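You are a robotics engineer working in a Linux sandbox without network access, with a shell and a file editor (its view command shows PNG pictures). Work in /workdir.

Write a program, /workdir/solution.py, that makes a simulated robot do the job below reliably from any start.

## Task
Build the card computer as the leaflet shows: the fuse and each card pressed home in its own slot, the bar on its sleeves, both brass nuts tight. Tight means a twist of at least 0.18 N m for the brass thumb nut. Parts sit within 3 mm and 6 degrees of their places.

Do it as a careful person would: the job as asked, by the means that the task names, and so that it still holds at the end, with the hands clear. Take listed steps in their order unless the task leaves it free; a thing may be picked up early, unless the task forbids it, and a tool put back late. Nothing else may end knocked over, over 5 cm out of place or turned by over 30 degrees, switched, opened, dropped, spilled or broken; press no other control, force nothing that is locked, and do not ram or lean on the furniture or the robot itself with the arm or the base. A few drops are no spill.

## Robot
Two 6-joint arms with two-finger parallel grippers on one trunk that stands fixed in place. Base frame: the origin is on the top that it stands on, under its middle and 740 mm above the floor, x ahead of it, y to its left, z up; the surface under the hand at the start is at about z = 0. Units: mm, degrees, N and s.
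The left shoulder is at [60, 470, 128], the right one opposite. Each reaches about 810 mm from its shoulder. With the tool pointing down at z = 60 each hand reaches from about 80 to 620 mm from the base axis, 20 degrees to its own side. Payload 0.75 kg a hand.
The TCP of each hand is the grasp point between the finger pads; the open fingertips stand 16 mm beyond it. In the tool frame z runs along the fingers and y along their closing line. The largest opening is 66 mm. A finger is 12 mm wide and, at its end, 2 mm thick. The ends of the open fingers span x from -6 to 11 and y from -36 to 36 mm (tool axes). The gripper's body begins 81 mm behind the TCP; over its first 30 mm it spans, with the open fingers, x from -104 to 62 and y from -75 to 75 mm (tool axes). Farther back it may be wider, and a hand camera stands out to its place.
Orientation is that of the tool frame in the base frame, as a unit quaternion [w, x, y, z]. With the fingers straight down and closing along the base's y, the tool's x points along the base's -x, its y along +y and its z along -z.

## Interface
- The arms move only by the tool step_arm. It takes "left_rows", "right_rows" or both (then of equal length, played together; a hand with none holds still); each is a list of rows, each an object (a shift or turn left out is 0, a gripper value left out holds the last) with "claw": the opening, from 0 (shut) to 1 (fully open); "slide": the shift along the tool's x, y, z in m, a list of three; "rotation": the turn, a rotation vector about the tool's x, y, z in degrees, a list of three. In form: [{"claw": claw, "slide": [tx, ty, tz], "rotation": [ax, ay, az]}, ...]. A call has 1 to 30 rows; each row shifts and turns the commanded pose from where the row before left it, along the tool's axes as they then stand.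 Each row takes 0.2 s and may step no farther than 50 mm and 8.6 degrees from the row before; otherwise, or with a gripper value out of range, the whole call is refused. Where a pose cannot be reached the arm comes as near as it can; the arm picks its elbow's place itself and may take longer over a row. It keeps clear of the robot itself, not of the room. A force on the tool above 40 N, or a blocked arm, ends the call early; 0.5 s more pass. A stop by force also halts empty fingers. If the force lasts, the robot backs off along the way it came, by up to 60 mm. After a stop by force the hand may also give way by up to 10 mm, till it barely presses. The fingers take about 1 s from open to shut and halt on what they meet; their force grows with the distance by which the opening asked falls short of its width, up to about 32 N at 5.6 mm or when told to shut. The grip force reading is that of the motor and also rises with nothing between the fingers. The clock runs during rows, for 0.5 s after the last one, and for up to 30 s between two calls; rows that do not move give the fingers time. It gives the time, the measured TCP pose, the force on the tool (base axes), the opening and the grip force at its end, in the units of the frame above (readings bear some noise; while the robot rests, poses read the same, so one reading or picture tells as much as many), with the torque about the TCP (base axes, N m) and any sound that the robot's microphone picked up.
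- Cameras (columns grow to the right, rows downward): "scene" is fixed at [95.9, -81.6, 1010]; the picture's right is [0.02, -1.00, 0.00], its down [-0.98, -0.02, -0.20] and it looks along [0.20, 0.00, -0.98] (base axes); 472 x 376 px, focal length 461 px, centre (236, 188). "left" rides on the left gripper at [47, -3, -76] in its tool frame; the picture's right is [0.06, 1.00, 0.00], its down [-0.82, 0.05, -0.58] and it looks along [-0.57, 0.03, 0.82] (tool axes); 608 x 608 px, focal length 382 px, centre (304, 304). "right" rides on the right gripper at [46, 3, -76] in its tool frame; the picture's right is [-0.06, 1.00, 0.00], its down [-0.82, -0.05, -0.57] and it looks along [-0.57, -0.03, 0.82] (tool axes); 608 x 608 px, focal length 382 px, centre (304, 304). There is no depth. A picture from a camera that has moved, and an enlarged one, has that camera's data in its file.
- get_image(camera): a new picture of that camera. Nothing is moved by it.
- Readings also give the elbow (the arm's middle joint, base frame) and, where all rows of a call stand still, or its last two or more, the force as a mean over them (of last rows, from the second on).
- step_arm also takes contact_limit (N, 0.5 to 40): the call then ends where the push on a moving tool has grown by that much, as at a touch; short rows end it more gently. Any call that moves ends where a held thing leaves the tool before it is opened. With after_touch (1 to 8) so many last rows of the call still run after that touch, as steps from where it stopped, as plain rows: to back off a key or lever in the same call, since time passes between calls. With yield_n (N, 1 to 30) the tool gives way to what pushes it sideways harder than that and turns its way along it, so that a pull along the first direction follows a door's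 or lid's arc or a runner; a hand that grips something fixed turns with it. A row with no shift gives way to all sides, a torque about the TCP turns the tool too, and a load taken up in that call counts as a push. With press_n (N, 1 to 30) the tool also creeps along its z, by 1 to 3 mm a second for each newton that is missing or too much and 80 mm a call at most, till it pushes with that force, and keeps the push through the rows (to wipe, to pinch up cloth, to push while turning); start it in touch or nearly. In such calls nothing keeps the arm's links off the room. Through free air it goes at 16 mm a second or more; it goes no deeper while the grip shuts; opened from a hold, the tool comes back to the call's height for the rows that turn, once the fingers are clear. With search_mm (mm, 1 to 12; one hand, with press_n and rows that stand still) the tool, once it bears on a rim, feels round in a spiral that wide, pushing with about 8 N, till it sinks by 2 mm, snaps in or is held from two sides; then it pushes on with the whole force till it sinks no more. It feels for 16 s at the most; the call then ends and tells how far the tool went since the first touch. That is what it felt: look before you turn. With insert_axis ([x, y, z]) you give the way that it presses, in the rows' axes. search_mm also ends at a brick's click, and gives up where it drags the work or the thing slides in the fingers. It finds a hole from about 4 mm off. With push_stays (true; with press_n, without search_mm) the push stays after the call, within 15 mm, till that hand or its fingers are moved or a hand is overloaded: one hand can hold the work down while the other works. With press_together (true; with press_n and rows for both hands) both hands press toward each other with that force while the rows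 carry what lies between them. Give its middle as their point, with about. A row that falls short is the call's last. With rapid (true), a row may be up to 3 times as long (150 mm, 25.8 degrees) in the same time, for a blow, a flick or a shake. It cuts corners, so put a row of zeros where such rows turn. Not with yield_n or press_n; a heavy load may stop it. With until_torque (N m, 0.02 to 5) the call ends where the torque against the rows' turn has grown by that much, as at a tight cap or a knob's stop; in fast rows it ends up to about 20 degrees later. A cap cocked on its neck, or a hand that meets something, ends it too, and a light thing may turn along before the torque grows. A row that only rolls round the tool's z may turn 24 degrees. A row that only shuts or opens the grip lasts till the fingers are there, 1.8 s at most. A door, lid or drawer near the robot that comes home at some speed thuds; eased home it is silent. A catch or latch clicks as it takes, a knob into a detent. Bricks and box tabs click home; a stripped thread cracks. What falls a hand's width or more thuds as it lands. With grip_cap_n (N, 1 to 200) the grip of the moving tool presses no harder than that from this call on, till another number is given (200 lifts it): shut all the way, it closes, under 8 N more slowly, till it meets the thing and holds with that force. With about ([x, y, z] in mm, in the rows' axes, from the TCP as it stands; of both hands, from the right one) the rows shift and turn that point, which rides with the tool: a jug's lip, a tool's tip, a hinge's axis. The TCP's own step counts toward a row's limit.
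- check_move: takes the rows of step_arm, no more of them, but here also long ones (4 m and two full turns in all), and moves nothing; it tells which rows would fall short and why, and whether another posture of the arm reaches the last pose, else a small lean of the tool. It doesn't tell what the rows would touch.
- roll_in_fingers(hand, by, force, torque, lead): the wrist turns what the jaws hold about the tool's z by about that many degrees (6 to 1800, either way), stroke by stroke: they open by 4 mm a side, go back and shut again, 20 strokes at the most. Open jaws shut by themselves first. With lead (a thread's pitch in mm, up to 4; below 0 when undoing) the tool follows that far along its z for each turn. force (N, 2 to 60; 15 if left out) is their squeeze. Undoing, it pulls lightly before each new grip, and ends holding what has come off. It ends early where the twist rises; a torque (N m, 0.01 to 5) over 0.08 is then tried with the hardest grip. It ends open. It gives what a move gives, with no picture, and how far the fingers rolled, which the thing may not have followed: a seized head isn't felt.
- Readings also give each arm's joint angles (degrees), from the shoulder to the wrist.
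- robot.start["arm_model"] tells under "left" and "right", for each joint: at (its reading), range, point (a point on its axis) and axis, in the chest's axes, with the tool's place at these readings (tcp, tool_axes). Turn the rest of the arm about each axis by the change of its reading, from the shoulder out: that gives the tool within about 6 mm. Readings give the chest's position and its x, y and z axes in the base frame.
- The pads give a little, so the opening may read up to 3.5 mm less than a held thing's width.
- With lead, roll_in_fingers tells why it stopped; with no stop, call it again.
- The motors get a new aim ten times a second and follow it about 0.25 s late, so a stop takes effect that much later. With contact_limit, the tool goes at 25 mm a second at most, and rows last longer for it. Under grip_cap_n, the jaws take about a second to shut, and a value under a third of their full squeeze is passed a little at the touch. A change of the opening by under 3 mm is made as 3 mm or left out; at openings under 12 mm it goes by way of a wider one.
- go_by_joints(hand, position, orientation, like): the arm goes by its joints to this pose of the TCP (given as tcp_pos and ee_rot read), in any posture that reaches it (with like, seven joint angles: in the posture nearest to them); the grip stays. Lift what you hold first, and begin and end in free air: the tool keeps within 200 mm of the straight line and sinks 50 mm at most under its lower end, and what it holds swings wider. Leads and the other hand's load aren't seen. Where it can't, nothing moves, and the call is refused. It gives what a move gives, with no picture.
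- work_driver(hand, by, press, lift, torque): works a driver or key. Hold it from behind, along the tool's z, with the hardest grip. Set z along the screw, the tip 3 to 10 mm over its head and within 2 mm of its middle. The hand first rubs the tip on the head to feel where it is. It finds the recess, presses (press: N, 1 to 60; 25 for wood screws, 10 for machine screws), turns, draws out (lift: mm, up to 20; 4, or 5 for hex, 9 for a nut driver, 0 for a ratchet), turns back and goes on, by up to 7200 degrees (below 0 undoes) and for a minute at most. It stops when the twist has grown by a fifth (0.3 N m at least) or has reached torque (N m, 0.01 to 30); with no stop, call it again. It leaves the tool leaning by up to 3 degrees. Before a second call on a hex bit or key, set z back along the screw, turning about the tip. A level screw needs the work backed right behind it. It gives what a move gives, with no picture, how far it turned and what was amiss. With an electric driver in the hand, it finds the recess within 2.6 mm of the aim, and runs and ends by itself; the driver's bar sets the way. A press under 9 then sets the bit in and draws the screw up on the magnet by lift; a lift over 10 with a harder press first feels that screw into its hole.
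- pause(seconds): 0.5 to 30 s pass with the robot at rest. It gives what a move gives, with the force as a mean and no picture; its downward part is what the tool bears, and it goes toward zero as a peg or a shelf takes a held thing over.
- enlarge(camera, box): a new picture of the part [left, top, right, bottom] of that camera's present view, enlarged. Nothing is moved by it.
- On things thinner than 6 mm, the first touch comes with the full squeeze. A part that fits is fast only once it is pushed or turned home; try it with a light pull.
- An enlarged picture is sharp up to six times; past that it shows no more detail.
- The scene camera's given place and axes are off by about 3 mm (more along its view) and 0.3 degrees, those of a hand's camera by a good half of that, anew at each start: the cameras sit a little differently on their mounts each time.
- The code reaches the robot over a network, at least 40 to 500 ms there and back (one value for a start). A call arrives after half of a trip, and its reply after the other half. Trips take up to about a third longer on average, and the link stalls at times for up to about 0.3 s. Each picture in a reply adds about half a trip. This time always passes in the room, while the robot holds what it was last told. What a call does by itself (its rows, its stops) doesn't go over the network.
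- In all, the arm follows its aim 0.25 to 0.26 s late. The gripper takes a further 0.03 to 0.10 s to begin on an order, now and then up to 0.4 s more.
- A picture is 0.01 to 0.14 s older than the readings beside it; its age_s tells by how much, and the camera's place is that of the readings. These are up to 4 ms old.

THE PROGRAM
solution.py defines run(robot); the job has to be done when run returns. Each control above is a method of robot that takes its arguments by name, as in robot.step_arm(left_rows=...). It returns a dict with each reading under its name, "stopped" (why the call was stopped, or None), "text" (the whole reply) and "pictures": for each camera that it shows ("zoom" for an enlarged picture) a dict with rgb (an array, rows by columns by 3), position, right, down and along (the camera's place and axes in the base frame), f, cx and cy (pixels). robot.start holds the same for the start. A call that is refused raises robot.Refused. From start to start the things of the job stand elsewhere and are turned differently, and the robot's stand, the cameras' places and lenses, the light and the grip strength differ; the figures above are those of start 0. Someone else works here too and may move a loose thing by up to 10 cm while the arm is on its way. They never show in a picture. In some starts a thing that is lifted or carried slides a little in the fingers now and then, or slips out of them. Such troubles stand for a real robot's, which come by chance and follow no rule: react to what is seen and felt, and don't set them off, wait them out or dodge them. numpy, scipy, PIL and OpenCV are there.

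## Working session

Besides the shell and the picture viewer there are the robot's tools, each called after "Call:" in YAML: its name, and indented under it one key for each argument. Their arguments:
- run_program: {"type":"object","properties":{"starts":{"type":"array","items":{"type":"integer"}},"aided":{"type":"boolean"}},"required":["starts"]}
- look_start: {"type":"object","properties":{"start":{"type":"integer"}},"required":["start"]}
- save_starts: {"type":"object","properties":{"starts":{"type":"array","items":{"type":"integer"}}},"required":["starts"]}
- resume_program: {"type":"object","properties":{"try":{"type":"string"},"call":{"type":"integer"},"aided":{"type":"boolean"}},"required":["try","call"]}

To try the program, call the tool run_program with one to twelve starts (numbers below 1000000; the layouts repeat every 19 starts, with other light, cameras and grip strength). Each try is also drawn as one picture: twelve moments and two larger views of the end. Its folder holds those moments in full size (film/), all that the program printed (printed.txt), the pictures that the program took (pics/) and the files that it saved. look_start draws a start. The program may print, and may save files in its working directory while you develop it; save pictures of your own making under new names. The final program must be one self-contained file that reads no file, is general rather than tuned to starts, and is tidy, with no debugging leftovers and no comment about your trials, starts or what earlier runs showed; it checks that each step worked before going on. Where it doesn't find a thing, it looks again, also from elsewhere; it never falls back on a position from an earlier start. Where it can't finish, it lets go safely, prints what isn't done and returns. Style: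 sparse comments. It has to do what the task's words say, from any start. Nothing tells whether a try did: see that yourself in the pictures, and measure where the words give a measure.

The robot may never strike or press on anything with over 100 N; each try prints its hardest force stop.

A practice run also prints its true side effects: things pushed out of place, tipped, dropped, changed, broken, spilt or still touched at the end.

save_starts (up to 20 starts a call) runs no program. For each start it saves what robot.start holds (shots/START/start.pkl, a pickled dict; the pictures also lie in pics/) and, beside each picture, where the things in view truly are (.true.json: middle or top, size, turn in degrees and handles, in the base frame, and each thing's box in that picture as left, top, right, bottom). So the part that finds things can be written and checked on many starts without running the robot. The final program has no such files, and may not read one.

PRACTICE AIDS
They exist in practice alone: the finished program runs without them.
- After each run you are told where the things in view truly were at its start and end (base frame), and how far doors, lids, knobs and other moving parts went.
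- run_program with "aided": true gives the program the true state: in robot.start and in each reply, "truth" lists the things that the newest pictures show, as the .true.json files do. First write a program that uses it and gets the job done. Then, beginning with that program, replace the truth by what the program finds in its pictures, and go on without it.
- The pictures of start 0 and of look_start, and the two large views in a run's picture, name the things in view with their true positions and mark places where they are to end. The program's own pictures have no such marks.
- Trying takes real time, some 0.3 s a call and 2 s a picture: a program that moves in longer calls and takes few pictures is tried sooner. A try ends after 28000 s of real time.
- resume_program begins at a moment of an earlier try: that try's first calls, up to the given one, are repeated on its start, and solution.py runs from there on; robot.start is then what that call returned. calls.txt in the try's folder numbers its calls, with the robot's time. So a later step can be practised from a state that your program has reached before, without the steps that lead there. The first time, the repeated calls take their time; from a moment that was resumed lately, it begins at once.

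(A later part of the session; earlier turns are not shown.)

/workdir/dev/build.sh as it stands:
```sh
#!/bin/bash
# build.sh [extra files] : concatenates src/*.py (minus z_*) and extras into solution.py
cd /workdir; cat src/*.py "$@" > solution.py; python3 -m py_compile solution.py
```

```bash
cd /workdir; cp -r src keep/src_057; dev/build.sh; wc -l solution.py; diff solution.py keep/solution_055.py; grep -nE 'open\(|pickle|truth|log\(|snap\(' solution.py; tail -12 solution.py
```

```text
1902 solution.py
438,441d437
<     def levelled(self, pose):
<         """Also down on the bench, if it stands nearly there: one view along its axis tells its distance poorly."""
<         return raised(pose, -pose[2, 3]) if 0 < pose[2, 3] < 6 and lean(pose) < 10 else super().levelled(pose)
< 
                self.park(arm)


def run(robot):
    job = Job(robot)
    try:
        job.build()
    except Exception as reason:
        print(f"Stopped: {reason}.")
    job.withdraw()
    left = [part.name for part in job.bench.parts if not part.done]
    print("Not done: " + ", ".join(left) + "." if left else "The computer is built.")
```

Call:
run_program:
  starts: [125,127,128,129,130,131,132,133,134,135,136,176]

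```text
start 125: the program ran to its end; ended at 1641 s after 983 calls; force stops 0; side effects: none; picture: runs/058_start125/film.png
truly, at the start (base frame, mm): holding bar middle [290.0, -322.0, 18.0], turned -90.0 degrees; spacer sleeve middle [356.0, 22.0, 46.0], turned 109.0 degrees; spacer sleeve middle [371.0, -21.0, 46.0], turned 109.0 degrees; processor card middle [221.0, 3.0, 44.0], turned -104.0 degrees; memory card middle [127.0, 26.0, 44.0], turned -104.0 degrees; program card middle [283.0, -12.0, 44.0], turned -104.0 degrees; video card middle [159.0, 18.0, 44.0], turned -104.0 degrees; sound card middle [252.0, -4.0, 44.0], turned -104.0 degrees; serial card middle [190.0, 11.0, 44.0], turned -104.0 degrees; green blade fuse middle [396.0, -376.0, 4.0], turned 21.0 degrees; brass thumb nut middle [101.0, -283.0, 7.0], turned -16.0 degrees; brass thumb nut middle [137.0, -189.0, 7.0], turned 24.0 degrees; burnt regulator module middle [240.0, 363.0, 29.0], turned -90.0 degrees; black thumb nut middle [285.0, 271.0, 79.0], turned -90.0 degrees; red scrap tray middle [355.0, 383.0, 14.0], turned -90.0 degrees; pink module holder middle [235.0, 366.0, 11.0], turned -90.0 degrees
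truly, at the end (base frame, mm): holding bar middle [290.0, -197.0, 94.0], turned -90.0 degrees; spacer sleeve middle [178.0, -197.0, 50.0], turned 140.0 degrees; spacer sleeve middle [402.0, -198.0, 50.0], turned -40.0 degrees; processor card middle [210.0, -198.0, 52.0], turned -90.0 degrees; memory card middle [242.0, -198.0, 52.0], turned -90.0 degrees; program card middle [274.0, -198.0, 52.0], turned -90.0 degrees; video card middle [306.0, -197.0, 52.0], turned -90.0 degrees; sound card middle [338.0, -197.0, 52.0], turned -90.0 degrees; serial card middle [370.0, -198.0, 52.0], turned -90.0 degrees; green blade fuse middle [178.0, -240.0, 31.0], turned 90.0 degrees; brass thumb nut middle [178.0, -197.0, 105.0], turned -80.0 degrees; brass thumb nut middle [402.0, -197.0, 105.0], turned -135.0 degrees; burnt regulator module middle [240.0, 363.0, 29.0], turned -90.0 degrees; black thumb nut middle [285.0, 271.0, 79.0], turned -90.0 degrees; pink module holder middle [235.0, 366.0, 11.0], turned -90.0 degrees; power supply cover middle [285.0, 213.0, 53.0], turned -90.0 degrees
The computer is built.

start 127: the program ran to its end; ended at 1923 s after 1043 calls; force stops 0; side effects: none; picture: runs/058_start127/film.png
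truly, at the start (base frame, mm): holding bar middle [366.0, -251.0, 18.0], turned -73.0 degrees; spacer sleeve middle [456.0, 140.0, 46.0], turned 87.0 degrees; spacer sleeve middle [454.0, 94.0, 46.0], turned 87.0 degrees; processor card middle [318.0, 107.0, 44.0], turned -71.0 degrees; memory card middle [227.0, 76.0, 44.0], turned -71.0 degrees; program card middle [378.0, 128.0, 44.0], turned -71.0 degrees; video card middle [257.0, 87.0, 44.0], turned -71.0 degrees; sound card middle [348.0, 117.0, 44.0], turned -71.0 degrees; serial card middle [287.0, 97.0, 44.0], turned -71.0 degrees; green blade fuse middle [457.0, -27.0, 8.0], turned 166.0 degrees; brass thumb nut middle [121.0, -236.0, 7.0], turned -126.0 degrees; brass thumb nut middle [176.0, -92.0, 7.0], turned 63.0 degrees; black thumb nut middle [335.0, 255.0, 79.0], turned -90.0 degrees; pink card holder middle [304.0, 102.0, 18.0], turned -71.0 degrees; pink bar rest middle [366.0, -251.0, 7.0], turned -73.0 degrees; pink peg holder middle [454.0, 90.0, 13.0], turned -93.0 degrees
truly, at the end (base frame, mm): holding bar middle [340.0, -98.0, 94.0], turned -90.0 degrees; spacer sleeve middle [228.0, -97.0, 50.0], turned -5.0 degrees; spacer sleeve middle [453.0, -97.0, 50.0], turned 171.0 degrees; processor card middle [260.0, -97.0, 52.0], turned -90.0 degrees; memory card middle [292.0, -98.0, 52.0], turned -90.0 degrees; program card middle [324.0, -97.0, 52.0], turned -90.0 degrees; video card middle [356.0, -97.0, 52.0], turned -90.0 degrees; sound card middle [388.0, -97.0, 52.0], turned -90.0 degrees; serial card middle [420.0, -97.0, 52.0], turned -90.0 degrees; green blade fuse middle [228.0, -139.0, 30.0], turned 90.0 degrees; brass thumb nut middle [228.0, -97.0, 105.0], turned -166.0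 degrees; brass thumb nut middle [452.0, -97.0, 105.0], turned 133.0 degrees; power supply cover middle [335.0, 313.0, 53.0], turned -90.0 degrees; pink bar rest middle [366.0, -251.0, 7.0], turned -73.0 degrees; pink card holder middle [300.0, 104.0, 18.0], turned -71.0 degrees; power supply leaflet middle [614.0, 363.0, 133.0], turned -90.0 degrees
The computer is built.

start 128: the program ran to its end; ended at 1761 s after 1052 calls; force stops 0; side effects: none; picture: runs/058_start128/film.png
truly, at the start (base frame, mm): holding bar middle [312.0, -232.0, 18.0], turned -95.0 degrees; spacer sleeve middle [392.0, 194.0, 46.0], turned 78.0 degrees; spacer sleeve middle [383.0, 149.0, 46.0], turned 78.0 degrees; processor card middle [228.0, 58.0, 44.0], turned -79.0 degrees; memory card middle [134.0, 39.0, 44.0], turned -79.0 degrees; program card middle [291.0, 70.0, 44.0], turned -79.0 degrees; video card middle [165.0, 45.0, 44.0], turned -79.0 degrees; sound card middle [260.0, 64.0, 44.0], turned -79.0 degrees; serial card middle [197.0, 51.0, 44.0], turned -79.0 degrees; green blade fuse middle [467.0, -182.0, 4.0], turned 12.0 degrees; brass thumb nut middle [361.0, -313.0, 7.0], turned -30.0 degrees; brass thumb nut middle [334.0, -365.0, 7.0], turned 152.0 degrees; pink bar rest middle [312.0, -232.0, 7.0], turned -95.0 degrees; pink card holder middle [214.0, 55.0, 18.0], turned -79.0 degrees; black thumb nut middle [335.0, 255.0, 79.0], turned -90.0 degrees; pink peg holder middle [382.0, 145.0, 13.0], turned -102.0 degrees
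truly, at the end (base frame, mm): holding bar middle [340.0, -98.0, 94.0], turned -90.0 degrees; spacer sleeve middle [228.0, -98.0, 50.0], turned -24.0 degrees; spacer sleeve middle [453.0, -97.0, 50.0], turned 132.0 degrees; processor card middle [260.0, -97.0, 52.0], turned -90.0 degrees; memory card middle [292.0, -97.0, 52.0], turned -90.0 degrees; program card middle [324.0, -98.0, 52.0], turned -90.0 degrees; video card middle [356.0, -97.0, 52.0], turned -90.0 degrees; sound card middle [388.0, -98.0, 52.0], turned -90.0 degrees; serial card middle [420.0, -97.0, 52.0], turned -90.0 degrees; green blade fuse middle [228.0, -140.0, 31.0], turned 90.0 degrees; brass thumb nut middle [228.0, -97.0, 105.0], turned -16.0 degrees; brass thumb nut middle [452.0, -97.0, 105.0], turned 136.0 degrees; black thumb nut middle [335.0, 371.0, 79.0], turned -90.0 degrees; burnt regulator module middle [290.0, 463.0, 29.0], turned -90.0 degrees; power supply cover middle [335.0, 313.0, 53.0], turned -90.0 degrees; black thumb nut middle [335.0, 255.0, 79.0], turned -90.0 degrees
The computer is built.

start 129: the program ran to its end; ended at 1906 s after 1000 calls; force stops 0; side effects: none; picture: runs/058_start129/film.png
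truly, at the start (base frame, mm): holding bar middle [311.0, -240.0, 18.0], turned -107.0 degrees; spacer sleeve middle [461.0, 166.0, 46.0], turned 79.0 degrees; spacer sleeve middle [452.0, 121.0, 46.0], turned 79.0 degrees; processor card middle [255.0, 108.0, 44.0], turned -58.0 degrees; memory card middle [174.0, 57.0, 44.0], turned -58.0 degrees; program card middle [309.0, 142.0, 44.0], turned -58.0 degrees; video card middle [201.0, 74.0, 44.0], turned -58.0 degrees; sound card middle [282.0, 125.0, 44.0], turned -58.0 degrees; serial card middle [228.0, 91.0, 44.0], turned -58.0 degrees; green blade fuse middle [465.0, -170.0, 8.0], turned 37.0 degrees; brass thumb nut middle [147.0, -245.0, 7.0], turned 118.0 degrees; brass thumb nut middle [393.0, -343.0, 7.0], turned -110.0 degrees; pink card holder middle [242.0, 100.0, 18.0], turned -58.0 degrees; pink bar rest middle [311.0, -240.0, 7.0], turned -107.0 degrees; black thumb nut middle [335.0, 255.0, 79.0], turned -90.0 degrees; pink peg holder middle [452.0, 117.0, 13.0], turned -101.0 degrees
truly, at the end (base frame, mm): holding bar middle [340.0, -98.0, 94.0], turned -90.0 degrees; spacer sleeve middle [228.0, -97.0, 50.0], turned -18.0 degrees; spacer sleeve middle [452.0, -97.0, 50.0], turned 169.0 degrees; processor card middle [260.0, -98.0, 52.0], turned -90.0 degrees; memory card middle [292.0, -98.0, 52.0], turned -90.0 degrees; program card middle [324.0, -97.0, 52.0], turned -90.0 degrees; video card middle [356.0, -98.0, 52.0], turned -90.0 degrees; sound card middle [388.0, -97.0, 52.0], turned -90.0 degrees; serial card middle [420.0, -97.0, 52.0], turned -90.0 degrees; green blade fuse middle [228.0, -140.0, 30.0], turned 90.0 degrees; brass thumb nut middle [228.0, -97.0, 105.0],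 turned 93.0 degrees; brass thumb nut middle [452.0, -97.0, 105.0], turned -154.0 degrees; black thumb nut middle [335.0, 371.0, 79.0], turned -90.0 degrees; burnt regulator module middle [290.0, 463.0, 29.0], turned -90.0 degrees; power supply cover middle [335.0, 313.0, 53.0], turned -90.0 degrees; black thumb nut middle [335.0, 255.0, 79.0], turned -90.0 degrees
The computer is built.

start 130: the program ran to its end; ended at 1605 s after 1001 calls; force stops 0; side effects: none; picture: runs/058_start130/film.png
truly, at the start (base frame, mm): holding bar middle [336.0, -360.0, 18.0], turned -99.0 degrees; spacer sleeve middle [426.0, 53.0, 46.0], turned 100.0 degrees; spacer sleeve middle [434.0, 8.0, 46.0], turned 100.0 degrees; processor card middle [276.0, -17.0, 44.0], turned -106.0 degrees; memory card middle [184.0, 10.0, 44.0], turned -106.0 degrees; program card middle [338.0, -35.0, 44.0], turned -106.0 degrees; video card middle [215.0, 1.0, 44.0], turned -106.0 degrees; sound card middle [307.0, -26.0, 44.0], turned -106.0 degrees; serial card middle [246.0, -8.0, 44.0], turned -106.0 degrees; green blade fuse middle [452.0, -178.0, 14.0], turned -113.0 degrees; brass thumb nut middle [161.0, -171.0, 7.0], turned -91.0 degrees; brass thumb nut middle [118.0, -303.0, 7.0], turned 145.0 degrees; burnt regulator module middle [290.0, 362.0, 29.0], turned -90.0 degrees; black thumb nut middle [335.0, 271.0, 79.0], turned -90.0 degrees; pink module holder middle [285.0, 365.0, 11.0], turned -90.0 degrees; red scrap tray middle [405.0, 382.0, 14.0], turned -90.0 degrees
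truly, at the end (base frame, mm): holding bar middle [340.0, -198.0, 94.0], turned -90.0 degrees; spacer sleeve middle [228.0, -197.0, 50.0], turned 31.0 degrees; spacer sleeve middle [452.0, -197.0, 50.0], turned 68.0 degrees; processor card middle [260.0, -198.0, 52.0], turned -90.0 degrees; memory card middle [292.0, -198.0, 52.0], turned -90.0 degrees; program card middle [324.0, -198.0, 52.0], turned -90.0 degrees; video card middle [356.0, -198.0, 52.0], turned -90.0 degrees; sound card middle [388.0, -198.0, 52.0], turned -90.0 degrees; serial card middle [420.0, -197.0, 52.0], turned -90.0 degrees; green blade fuse middle [228.0, -239.0, 31.0], turned 90.0 degrees; brass thumb nut middle [228.0, -198.0, 105.0], turned -169.0 degrees; brass thumb nut middle [452.0, -198.0, 105.0], turned 91.0 degrees; burnt regulator module middle [290.0, 362.0, 29.0], turned -90.0 degrees; black thumb nut middle [335.0, 271.0, 79.0], turned -90.0 degrees; pink module holder middle [285.0, 365.0, 11.0], turned -90.0 degrees; pink bar rest middle [336.0, -360.0, 7.0], turned -99.0 degrees
The computer is built.

start 131: the program ran to its end; ended at 1615 s after 986 calls; force stops 0; side effects: none; picture: runs/058_start131/film.png
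truly, at the start (base frame, mm): holding bar middle [336.0, -207.0, 18.0], turned -90.0 degrees; spacer sleeve middle [442.0, 118.0, 46.0], turned 84.0 degrees; spacer sleeve middle [437.0, 72.0, 46.0], turned 84.0 degrees; processor card middle [273.0, 115.0, 44.0], turned -60.0 degrees; memory card middle [190.0, 68.0, 44.0], turned -60.0 degrees; program card middle [329.0, 147.0, 44.0], turned -60.0 degrees; video card middle [217.0, 84.0, 44.0], turned -60.0 degrees; sound card middle [301.0, 131.0, 44.0], turned -60.0 degrees; serial card middle [245.0, 99.0, 44.0], turned -60.0 degrees; green blade fuse middle [185.0, -80.0, 4.0], turned 179.0 degrees; brass thumb nut middle [111.0, -241.0, 7.0], turned 135.0 degrees; brass thumb nut middle [162.0, -186.0, 7.0], turned -122.0 degrees; pink bar rest middle [336.0, -207.0, 7.0], turned -90.0 degrees; black thumb nut middle [335.0, 255.0, 79.0], turned -90.0 degrees; pink card holder middle [260.0, 108.0, 18.0], turned -60.0 degrees; pink peg holder middle [437.0, 68.0, 13.0], turned -96.0 degrees
truly, at the end (base frame, mm): holding bar middle [341.0, -98.0, 94.0], turned -90.0 degrees; spacer sleeve middle [228.0, -98.0, 50.0], turned 145.0 degrees; spacer sleeve middle [452.0, -97.0, 50.0], turned 23.0 degrees; processor card middle [260.0, -97.0, 52.0], turned -90.0 degrees; memory card middle [292.0, -98.0, 52.0], turned -90.0 degrees; program card middle [324.0, -97.0, 52.0], turned -90.0 degrees; video card middle [356.0, -98.0, 52.0], turned -90.0 degrees; sound card middle [388.0, -98.0, 52.0], turned -90.0 degrees; serial card middle [420.0, -97.0, 52.0], turned -90.0 degrees; green blade fuse middle [228.0, -140.0, 30.0], turned 90.0 degrees; brass thumb nut middle [228.0, -98.0, 105.0], turned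 100.0 degrees; brass thumb nut middle [452.0, -98.0, 105.0], turned 158.0 degrees; black thumb nut middle [335.0, 371.0, 79.0], turned -90.0 degrees; burnt regulator module middle [290.0, 462.0, 29.0], turned -90.0 degrees; power supply cover middle [335.0, 313.0, 53.0], turned -90.0 degrees; black thumb nut middle [335.0, 255.0, 79.0], turned -90.0 degrees
The computer is built.

start 132: the program ran to its end; ended at 1592 s after 979 calls; force stops 0; side effects: none; picture: runs/058_start132/film.png
truly, at the start (base frame, mm): holding bar middle [271.0, -279.0, 18.0], turned -98.0 degrees; spacer sleeve middle [331.0, 140.0, 46.0], turned 91.0 degrees; spacer sleeve middle [332.0, 94.0, 46.0], turned 91.0 degrees; processor card middle [190.0, 30.0, 44.0], turned -96.0 degrees; memory card middle [95.0, 40.0, 44.0], turned -96.0 degrees; program card middle [254.0, 24.0, 44.0], turned -96.0 degrees; video card middle [127.0, 37.0, 44.0], turned -96.0 degrees; sound card middle [222.0, 27.0, 44.0], turned -96.0 degrees; serial card middle [158.0, 33.0, 44.0], turned -96.0 degrees; green blade fuse middle [385.0, 177.0, 4.0], turned 99.0 degrees; brass thumb nut middle [82.0, -187.0, 7.0], turned -161.0 degrees; brass thumb nut middle [101.0, -77.0, 7.0], turned 34.0 degrees; black thumb nut middle [285.0, 205.0, 79.0], turned -90.0 degrees; pink peg holder middle [332.0, 90.0, 13.0], turned -89.0 degrees; pink bar rest middle [271.0, -279.0, 7.0], turned -98.0 degrees; power supply cover middle [285.0, 263.0, 53.0], turned -90.0 degrees
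truly, at the end (base frame, mm): holding bar middle [289.0, -148.0, 94.0], turned -90.0 degrees; spacer sleeve middle [178.0, -147.0, 50.0], turned 78.0 degrees; spacer sleeve middle [402.0, -147.0, 50.0], turned 27.0 degrees; processor card middle [210.0, -147.0, 52.0], turned -90.0 degrees; memory card middle [242.0, -147.0, 52.0], turned -90.0 degrees; program card middle [274.0, -147.0, 52.0], turned -90.0 degrees; video card middle [306.0, -147.0, 52.0], turned -90.0 degrees; sound card middle [338.0, -147.0, 52.0], turned -90.0 degrees; serial card middle [370.0, -147.0, 52.0], turned -90.0 degrees; green blade fuse middle [178.0, -190.0, 30.0], turned 90.0 degrees; brass thumb nut middle [178.0, -147.0, 105.0], turned 163.0 degrees; brass thumb nut middle [402.0, -147.0, 105.0], turned 40.0 degrees; black thumb nut middle [285.0, 321.0, 79.0], turned -90.0 degrees; burnt regulator module middle [240.0, 413.0, 29.0], turned -90.0 degrees; pink module holder middle [235.0, 416.0, 11.0], turned -90.0 degrees; power supply cover middle [285.0, 263.0, 53.0], turned -90.0 degrees
The computer is built.

start 133: the program ran to its end; ended at 2681 s after 1154 calls; force stops 0; side effects: none; picture: runs/058_start133/film.png
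truly, at the start (base frame, mm): holding bar middle [342.0, -220.0, 18.0], turned -92.0 degrees; spacer sleeve middle [456.0, 163.0, 46.0], turned 95.0 degrees; spacer sleeve middle [459.0, 117.0, 46.0], turned 95.0 degrees; processor card middle [327.0, 99.0, 44.0], turned -80.0 degrees; memory card middle [232.0, 83.0, 44.0], turned -80.0 degrees; program card middle [390.0, 110.0, 44.0], turned -80.0 degrees; video card middle [264.0, 88.0, 44.0], turned -80.0 degrees; sound card middle [359.0, 105.0, 44.0], turned -80.0 degrees; serial card middle [296.0, 94.0, 44.0], turned -80.0 degrees; green blade fuse middle [402.0, -17.0, 5.0], turned 1.0 degrees; brass thumb nut middle [102.0, -83.0, 7.0], turned -34.0 degrees; black thumb nut middle [335.0, 255.0, 79.0], turned -90.0 degrees; pink card holder middle [312.0, 97.0, 18.0], turned -80.0 degrees; pink bar rest middle [342.0, -220.0, 7.0], turned -92.0 degrees; power supply cover middle [335.0, 313.0, 53.0], turned -90.0 degrees; pink peg holder middle [460.0, 113.0, 13.0], turned -85.0 degrees
truly, at the end (base frame, mm): holding bar middle [341.0, -97.0, 94.0], turned -90.0 degrees; spacer sleeve middle [228.0, -98.0, 50.0], turned -34.0 degrees; spacer sleeve middle [452.0, -97.0, 50.0], turned 172.0 degrees; processor card middle [260.0, -97.0, 52.0], turned -90.0 degrees; memory card middle [292.0, -98.0, 52.0], turned -90.0 degrees; program card middle [324.0, -97.0, 52.0], turned -90.0 degrees; video card middle [356.0, -97.0, 52.0], turned -90.0 degrees; sound card middle [388.0, -97.0, 52.0], turned -90.0 degrees; serial card middle [420.0, -97.0, 52.0], turned -90.0 degrees; green blade fuse middle [228.0, -140.0, 30.0], turned 90.0 degrees; brass thumb nut middle [228.0, -97.0, 105.0], turned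 -78.0 degrees; brass thumb nut middle [452.0, -97.0, 105.0], turned 129.0 degrees; black thumb nut middle [335.0, 371.0, 79.0], turned -90.0 degrees; burnt regulator module middle [290.0, 463.0, 29.0], turned -90.0 degrees; power supply cover middle [335.0, 313.0, 53.0], turned -90.0 degrees; black thumb nut middle [335.0, 255.0, 79.0], turned -90.0 degrees
Trouble: the left arm cannot reach its target.
Trouble: the fuse is out of reach.
Trouble: the fuse is not where it was.
The computer is built.

start 134: the program ran to its end; ended at 1779 s after 1045 calls; force stops 0; side effects: none; picture: runs/058_start134/film.png
truly, at the start (base frame, mm): holding bar middle [282.0, -267.0, 18.0], turned -89.0 degrees; spacer sleeve middle [382.0, 119.0, 46.0], turned 74.0 degrees; spacer sleeve middle [369.0, 74.0, 46.0], turned 74.0 degrees; processor card middle [231.0, 17.0, 44.0], turned -92.0 degrees; memory card middle [135.0, 20.0, 44.0], turned -92.0 degrees; program card middle [295.0, 14.0, 44.0], turned -92.0 degrees; video card middle [167.0, 19.0, 44.0], turned -92.0 degrees; sound card middle [263.0, 15.0, 44.0], turned -92.0 degrees; serial card middle [199.0, 18.0, 44.0], turned -92.0 degrees; green blade fuse middle [444.0, -149.0, 4.0], turned -174.0 degrees; brass thumb nut middle [420.0, -356.0, 7.0], turned 129.0 degrees; brass thumb nut middle [236.0, -366.0, 7.0], turned 38.0 degrees; black thumb nut middle [285.0, 321.0, 79.0], turned -90.0 degrees; burnt regulator module middle [240.0, 412.0, 29.0], turned -90.0 degrees; red scrap tray middle [355.0, 432.0, 14.0], turned -90.0 degrees; pink module holder middle [235.0, 415.0, 11.0], turned -90.0 degrees
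truly, at the end (base frame, mm): holding bar middle [290.0, -147.0, 94.0], turned -90.0 degrees; spacer sleeve middle [178.0, -147.0, 50.0], turned 55.0 degrees; spacer sleeve middle [402.0, -148.0, 50.0], turned 98.0 degrees; processor card middle [210.0, -148.0, 52.0], turned -90.0 degrees; memory card middle [242.0, -147.0, 52.0], turned -90.0 degrees; program card middle [274.0, -148.0, 52.0], turned -90.0 degrees; video card middle [306.0, -148.0, 52.0], turned -90.0 degrees; sound card middle [338.0, -147.0, 52.0], turned -90.0 degrees; serial card middle [370.0, -148.0, 52.0], turned -90.0 degrees; green blade fuse middle [178.0, -189.0, 31.0], turned 90.0 degrees; brass thumb nut middle [178.0, -147.0, 105.0], turned -104.0 degrees; brass thumb nut middle [402.0, -147.0, 105.0], turned 29.0 degrees; power supply cover middle [285.0, 263.0, 53.0], turned -90.0 degrees; black thumb nut middle [285.0, 205.0, 79.0], turned -90.0 degrees; power supply chassis middle [285.0, 263.0, 42.0], turned -90.0 degrees; red scrap tray middle [355.0, 432.0, 14.0], turned -90.0 degrees
The computer is built.

start 135: the program ran to its end; ended at 1763 s after 1020 calls; force stops 0; side effects: none; picture: runs/058_start135/film.png
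truly, at the start (base frame, mm): holding bar middle [286.0, -262.0, 18.0], turned -98.0 degrees; spacer sleeve middle [436.0, 133.0, 46.0], turned 79.0 degrees; spacer sleeve middle [427.0, 88.0, 46.0], turned 79.0 degrees; processor card middle [289.0, 90.0, 44.0], turned -102.0 degrees; memory card middle [195.0, 110.0, 44.0], turned -102.0 degrees; program card middle [352.0, 78.0, 44.0], turned -102.0 degrees; video card middle [226.0, 103.0, 44.0], turned -102.0 degrees; sound card middle [320.0, 84.0, 44.0], turned -102.0 degrees; serial card middle [258.0, 97.0, 44.0], turned -102.0 degrees; green blade fuse middle [217.0, -183.0, 4.0], turned 0.0 degrees; brass thumb nut middle [134.0, -161.0, 7.0], turned 100.0 degrees; brass thumb nut middle [161.0, -51.0, 7.0], turned -51.0 degrees; pink card holder middle [274.0, 93.0, 18.0], turned -102.0 degrees; black thumb nut middle [335.0, 255.0, 79.0], turned -90.0 degrees; pink peg holder middle [426.0, 84.0, 13.0], turned -101.0 degrees; power supply cover middle [335.0, 313.0, 53.0], turned -90.0 degrees
truly, at the end (base frame, mm): holding bar middle [340.0, -98.0, 94.0], turned -90.0 degrees; spacer sleeve middle [228.0, -97.0, 50.0], turned -32.0 degrees; spacer sleeve middle [453.0, -97.0, 50.0], turned 174.0 degrees; processor card middle [260.0, -97.0, 52.0], turned -90.0 degrees; memory card middle [292.0, -97.0, 52.0], turned -90.0 degrees; program card middle [324.0, -97.0, 52.0], turned -90.0 degrees; video card middle [356.0, -98.0, 52.0], turned -90.0 degrees; sound card middle [388.0, -97.0, 52.0], turned -90.0 degrees; serial card middle [420.0, -98.0, 52.0], turned -90.0 degrees; green blade fuse middle [228.0, -140.0, 31.0], turned 90.0 degrees; brass thumb nut middle [228.0, -98.0, 105.0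], turned 60.0 degrees; brass thumb nut middle [452.0, -98.0, 105.0], turned -139.0 degrees; black thumb nut middle [335.0, 255.0, 79.0], turned -90.0 degrees; power supply cover middle [335.0, 313.0, 53.0], turned -90.0 degrees; power supply chassis middle [335.0, 313.0, 42.0], turned -90.0 degrees; pink bar rest middle [286.0, -262.0, 7.0], turned -98.0 degrees
The computer is built.

start 136: the program ran to its end; ended at 2168 s after 1076 calls; force stops 0; side effects: none; picture: runs/058_start136/film.png
truly, at the start (base frame, mm): holding bar middle [265.0, -229.0, 18.0], turned -101.0 degrees; spacer sleeve middle [440.0, 161.0, 46.0], turned 107.0 degrees; spacer sleeve middle [454.0, 117.0, 46.0], turned 107.0 degrees; processor card middle [315.0, 86.0, 44.0], turned -94.0 degrees; memory card middle [219.0, 93.0, 44.0], turned -94.0 degrees; program card middle [379.0, 81.0, 44.0], turned -94.0 degrees; video card middle [251.0, 91.0, 44.0], turned -94.0 degrees; sound card middle [347.0, 84.0, 44.0], turned -94.0 degrees; serial card middle [283.0, 89.0, 44.0], turned -94.0 degrees; green blade fuse middle [470.0, 225.0, 4.0], turned 41.0 degrees; brass thumb nut middle [427.0, -343.0, 7.0], turned -11.0 degrees; brass thumb nut middle [362.0, -336.0, 7.0], turned 25.0 degrees; black thumb nut middle [335.0, 255.0, 79.0], turned -90.0 degrees; pink card holder middle [300.0, 87.0, 18.0], turned -94.0 degrees; power supply cover middle [335.0, 313.0, 53.0], turned -90.0 degrees; pink bar rest middle [265.0, -229.0, 7.0], turned -101.0 degrees
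truly, at the end (base frame, mm): holding bar middle [339.0, -98.0, 94.0], turned -90.0 degrees; spacer sleeve middle [229.0, -97.0, 50.0], turned 26.0 degrees; spacer sleeve middle [453.0, -97.0, 50.0], turned -165.0 degrees; processor card middle [260.0, -97.0, 52.0], turned -90.0 degrees; memory card middle [292.0, -97.0, 52.0], turned -90.0 degrees; program card middle [324.0, -97.0, 52.0], turned -90.0 degrees; video card middle [356.0, -98.0, 52.0], turned -90.0 degrees; sound card middle [388.0, -97.0, 52.0], turned -90.0 degrees; serial card middle [420.0, -97.0, 52.0], turned -90.0 degrees; green blade fuse middle [228.0, -140.0, 31.0], turned 90.0 degrees; brass thumb nut middle [228.0, -97.0, 105.0], turned 10.0 degrees; brass thumb nut middle [452.0, -97.0, 105.0], turned -18.0 degrees; black thumb nut middle [335.0, 371.0, 79.0], turned -90.0 degrees; burnt regulator module middle [290.0, 463.0, 29.0], turned -90.0 degrees; power supply cover middle [335.0, 313.0, 53.0], turned -90.0 degrees; black thumb nut middle [335.0, 255.0, 79.0], turned -90.0 degrees
The computer is built.

start 176: the program ran to its end; ended at 1925 s after 1177 calls; force stops 0; side effects: none; picture: runs/058_start176/film.png
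truly, at the start (base frame, mm): holding bar middle [188.0, -288.0, 18.0], turned -97.0 degrees; spacer sleeve middle [346.0, 112.0, 46.0], turned 89.0 degrees; spacer sleeve middle [345.0, 66.0, 46.0], turned 89.0 degrees; processor card middle [212.0, 14.0, 44.0], turned -88.0 degrees; memory card middle [116.0, 10.0, 44.0], turned -88.0 degrees; program card middle [276.0, 16.0, 44.0], turned -88.0 degrees; video card middle [148.0, 11.0, 44.0], turned -88.0 degrees; sound card middle [244.0, 15.0, 44.0], turned -88.0 degrees; serial card middle [180.0, 13.0, 44.0], turned -88.0 degrees; green blade fuse middle [195.0, 113.0, 4.0], turned 161.0 degrees; brass thumb nut middle [15.0, -331.0, 7.0], turned -169.0 degrees; brass thumb nut middle [84.0, -167.0, 7.0], turned -34.0 degrees; black thumb nut middle [235.0, 205.0, 79.0], turned -90.0 degrees; computer leaflet middle [521.0, -206.0, 133.0], turned -100.0 degrees; pink peg holder middle [345.0, 62.0, 13.0], turned -91.0 degrees; pink card holder middle [197.0, 13.0, 18.0], turned -88.0 degrees
truly, at the end (base frame, mm): holding bar middle [240.0, -147.0, 94.0], turned -90.0 degrees; spacer sleeve middle [128.0, -148.0, 50.0], turned 9.0 degrees; spacer sleeve middle [352.0, -147.0, 50.0], turned 43.0 degrees; processor card middle [160.0, -147.0, 52.0], turned -90.0 degrees; memory card middle [192.0, -148.0, 52.0], turned -90.0 degrees; program card middle [224.0, -148.0, 52.0], turned -90.0 degrees; video card middle [256.0, -148.0, 52.0], turned -90.0 degrees; sound card middle [288.0, -148.0, 52.0], turned -90.0 degrees; serial card middle [320.0, -148.0, 52.0], turned -90.0 degrees; green blade fuse middle [128.0, -190.0, 31.0], turned 90.0 degrees; brass thumb nut middle [352.0, -148.0, 105.0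], turned 104.0 degrees; brass thumb nut middle [128.0, -148.0, 105.0], turned -156.0 degrees; black thumb nut middle [235.0, 321.0, 79.0], turned -90.0 degrees; burnt regulator module middle [190.0, 412.0, 29.0], turned -90.0 degrees; power supply cover middle [235.0, 263.0, 53.0], turned -90.0 degrees; pink module holder middle [185.0, 415.0, 11.0], turned -90.0 degrees
The computer is built.
```

```bash
cd /workdir; cp solution.py keep/solution_058.py; cmp solution.py runs/058_start133/solution.py && echo same; python3 - <<'E'
import os,cv2,numpy as np
d='runs/058_start133'
fs=sorted([f for f in os.listdir(d+'/pics') if f.endswith('png')],key=lambda f:int(f.split('_')[0]))
print(len(fs),' '.join(f[:-4].replace('_right','r').replace('_left','l').replace('_zoom','z') for f in fs))
E
```

```text
same
178 000_scene 000l 000r 006r 009r 011r 014r 016r 019r 021r 024l 026l 029l 031l 034l 036l 042l 046l 048l 062r 065r 067r 069r 072r 074r 077r 079l 082l 084l 086l 089l 091l 096l 104r 108r 123r 125r 127r 130r 132r 134r 136r 139l 141l 143l 145l 147l 150l 155l 162r 165r 176r 181r 199l 200z 201r 207l 208z 209r 236r 261r 264r 283l 284z 285r 291l 292z 293r 317r 345r 348r 367l 368z 369r 373l 374z 375r 398r 424l 427l 446r 447z 448l 452r 453z 454l 479r 505r 508r 528l 529z 530r 536l 537z 538r 541l 542z 543r 567r 593l 596l 614r 615z 616l 620r 621z 622l 648r 678l 681l 706l 727r 730r 750l 751z 752r 758l 759z 760r 762l 763z 764r 788r 812r 817r 837l 838z 839r 843l 844z 845r 872l 873z 874r 881l 885l 902r 903z 904l 910r 911z 912l 940r 941z 942l 948r 951r 968l 969z 970r 976l 977z 978r 993l 994z 995r 1000r 1003r 1017l 1018z 1019r 1026l 1027z 1028r 1104l 1105z 1106r 1111r 1114r 1131l 1132z 1133r 1136l 1137z 1138r 1209l 1210z 1211r
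```

View /workdir/runs/058_start133/film.png

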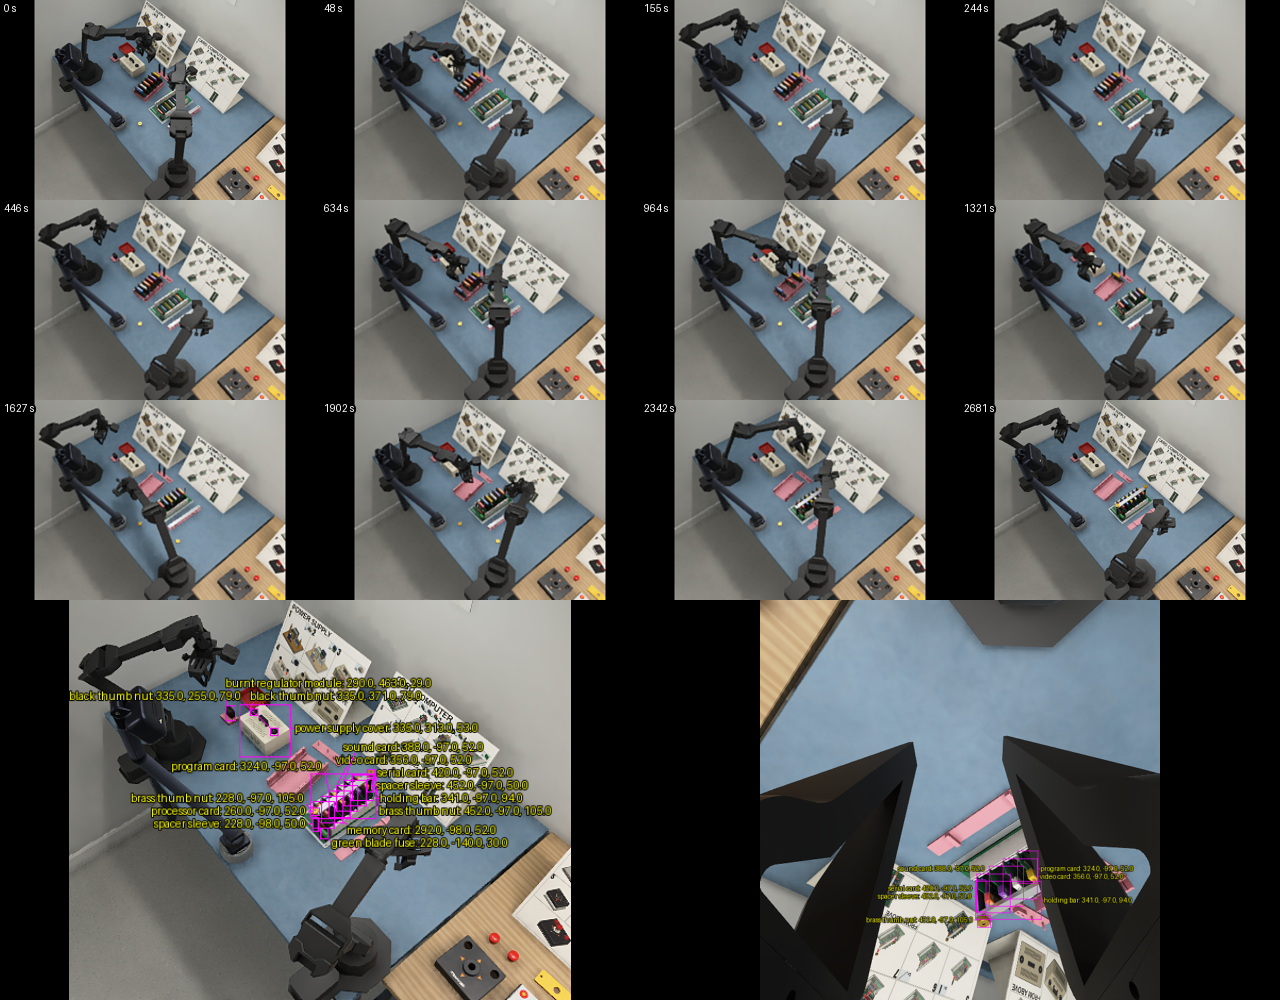

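```bash
cd /workdir; python3 - <<'E'
import os,cv2,numpy as np
d='runs/058_start133/pics/'
fs=['042_left','046_left','048_left','096_left','104_right','108_right','155_left','162_right','165_right','678_left','681_left','706_left']
ims=[]
for f in fs:
    im=cv2.resize(cv2.imread(d+f+'.png'),(400,400),interpolation=cv2.INTER_AREA); cv2.putText(im,f,(3,16),0,.5,(0,255,255),1); ims.append(im)
cv2.imwrite('/tmp/m133.png',np.vstack([np.hstack(ims[i:i+4]) for i in range(0,12,4)]))
E
```

```text
(no output)
```

View /tmp/m133.png

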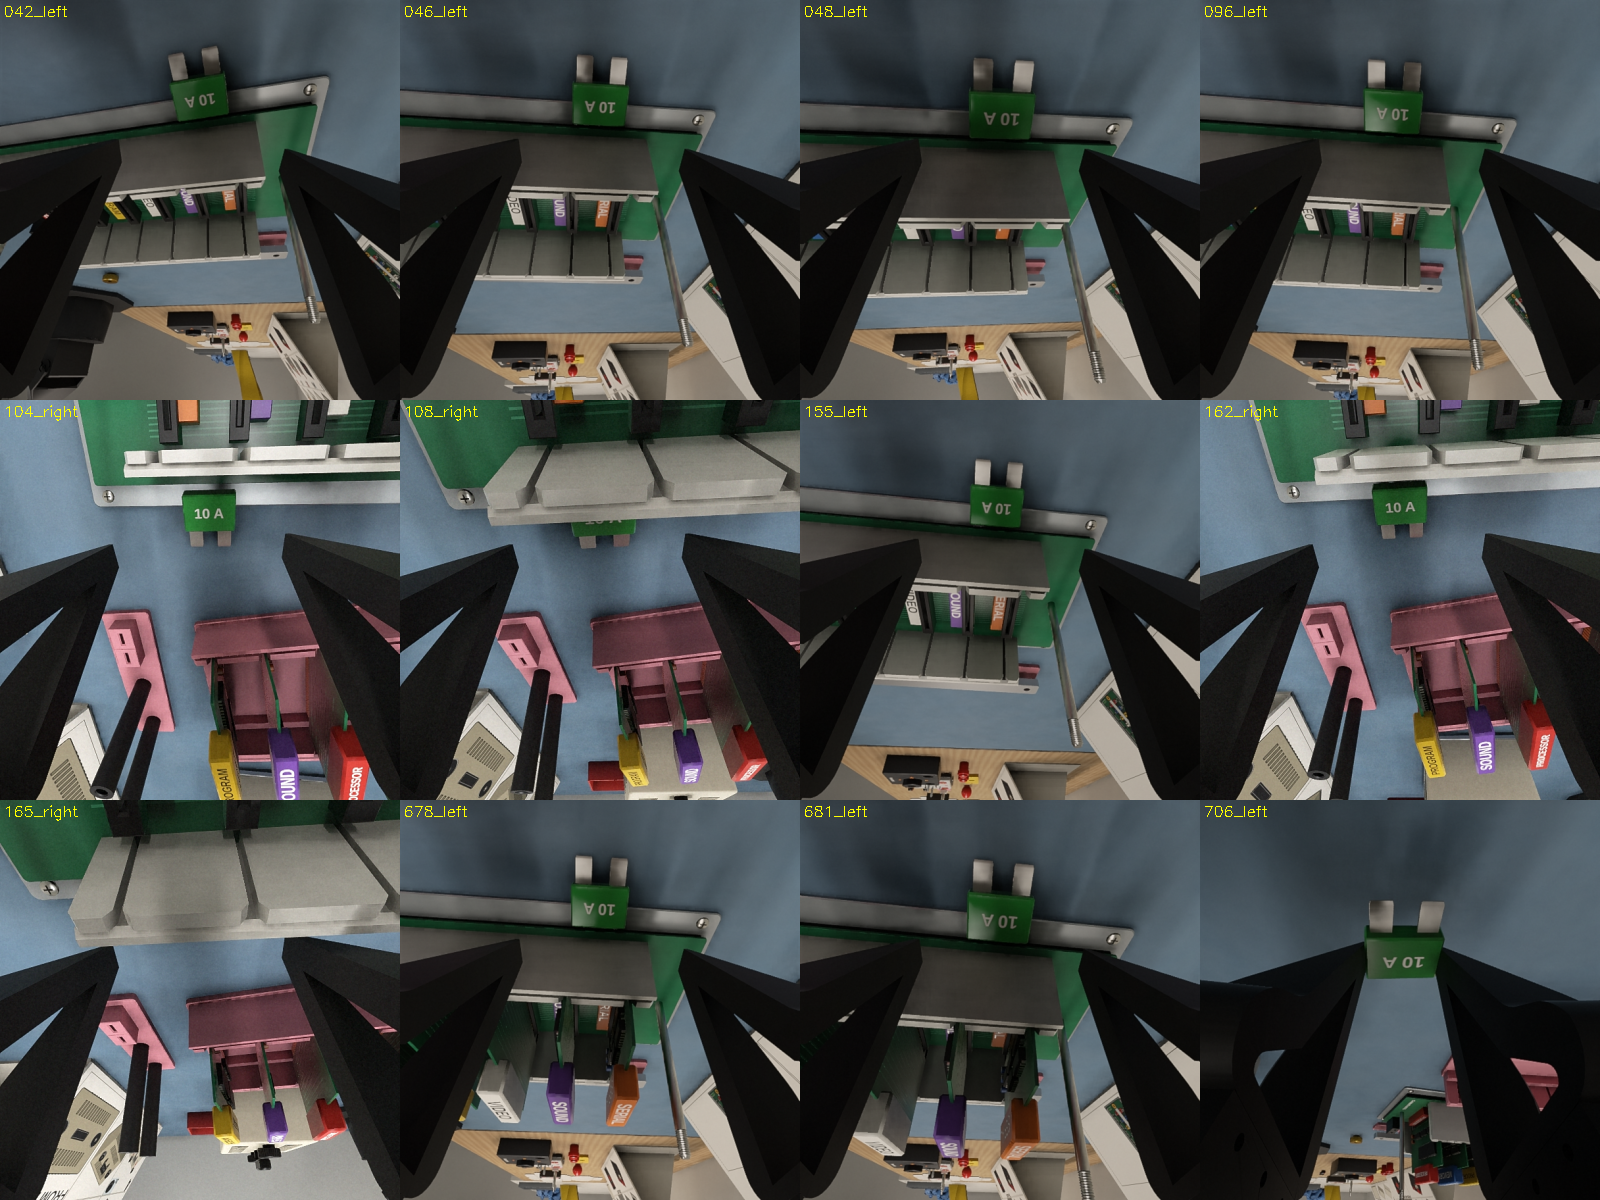

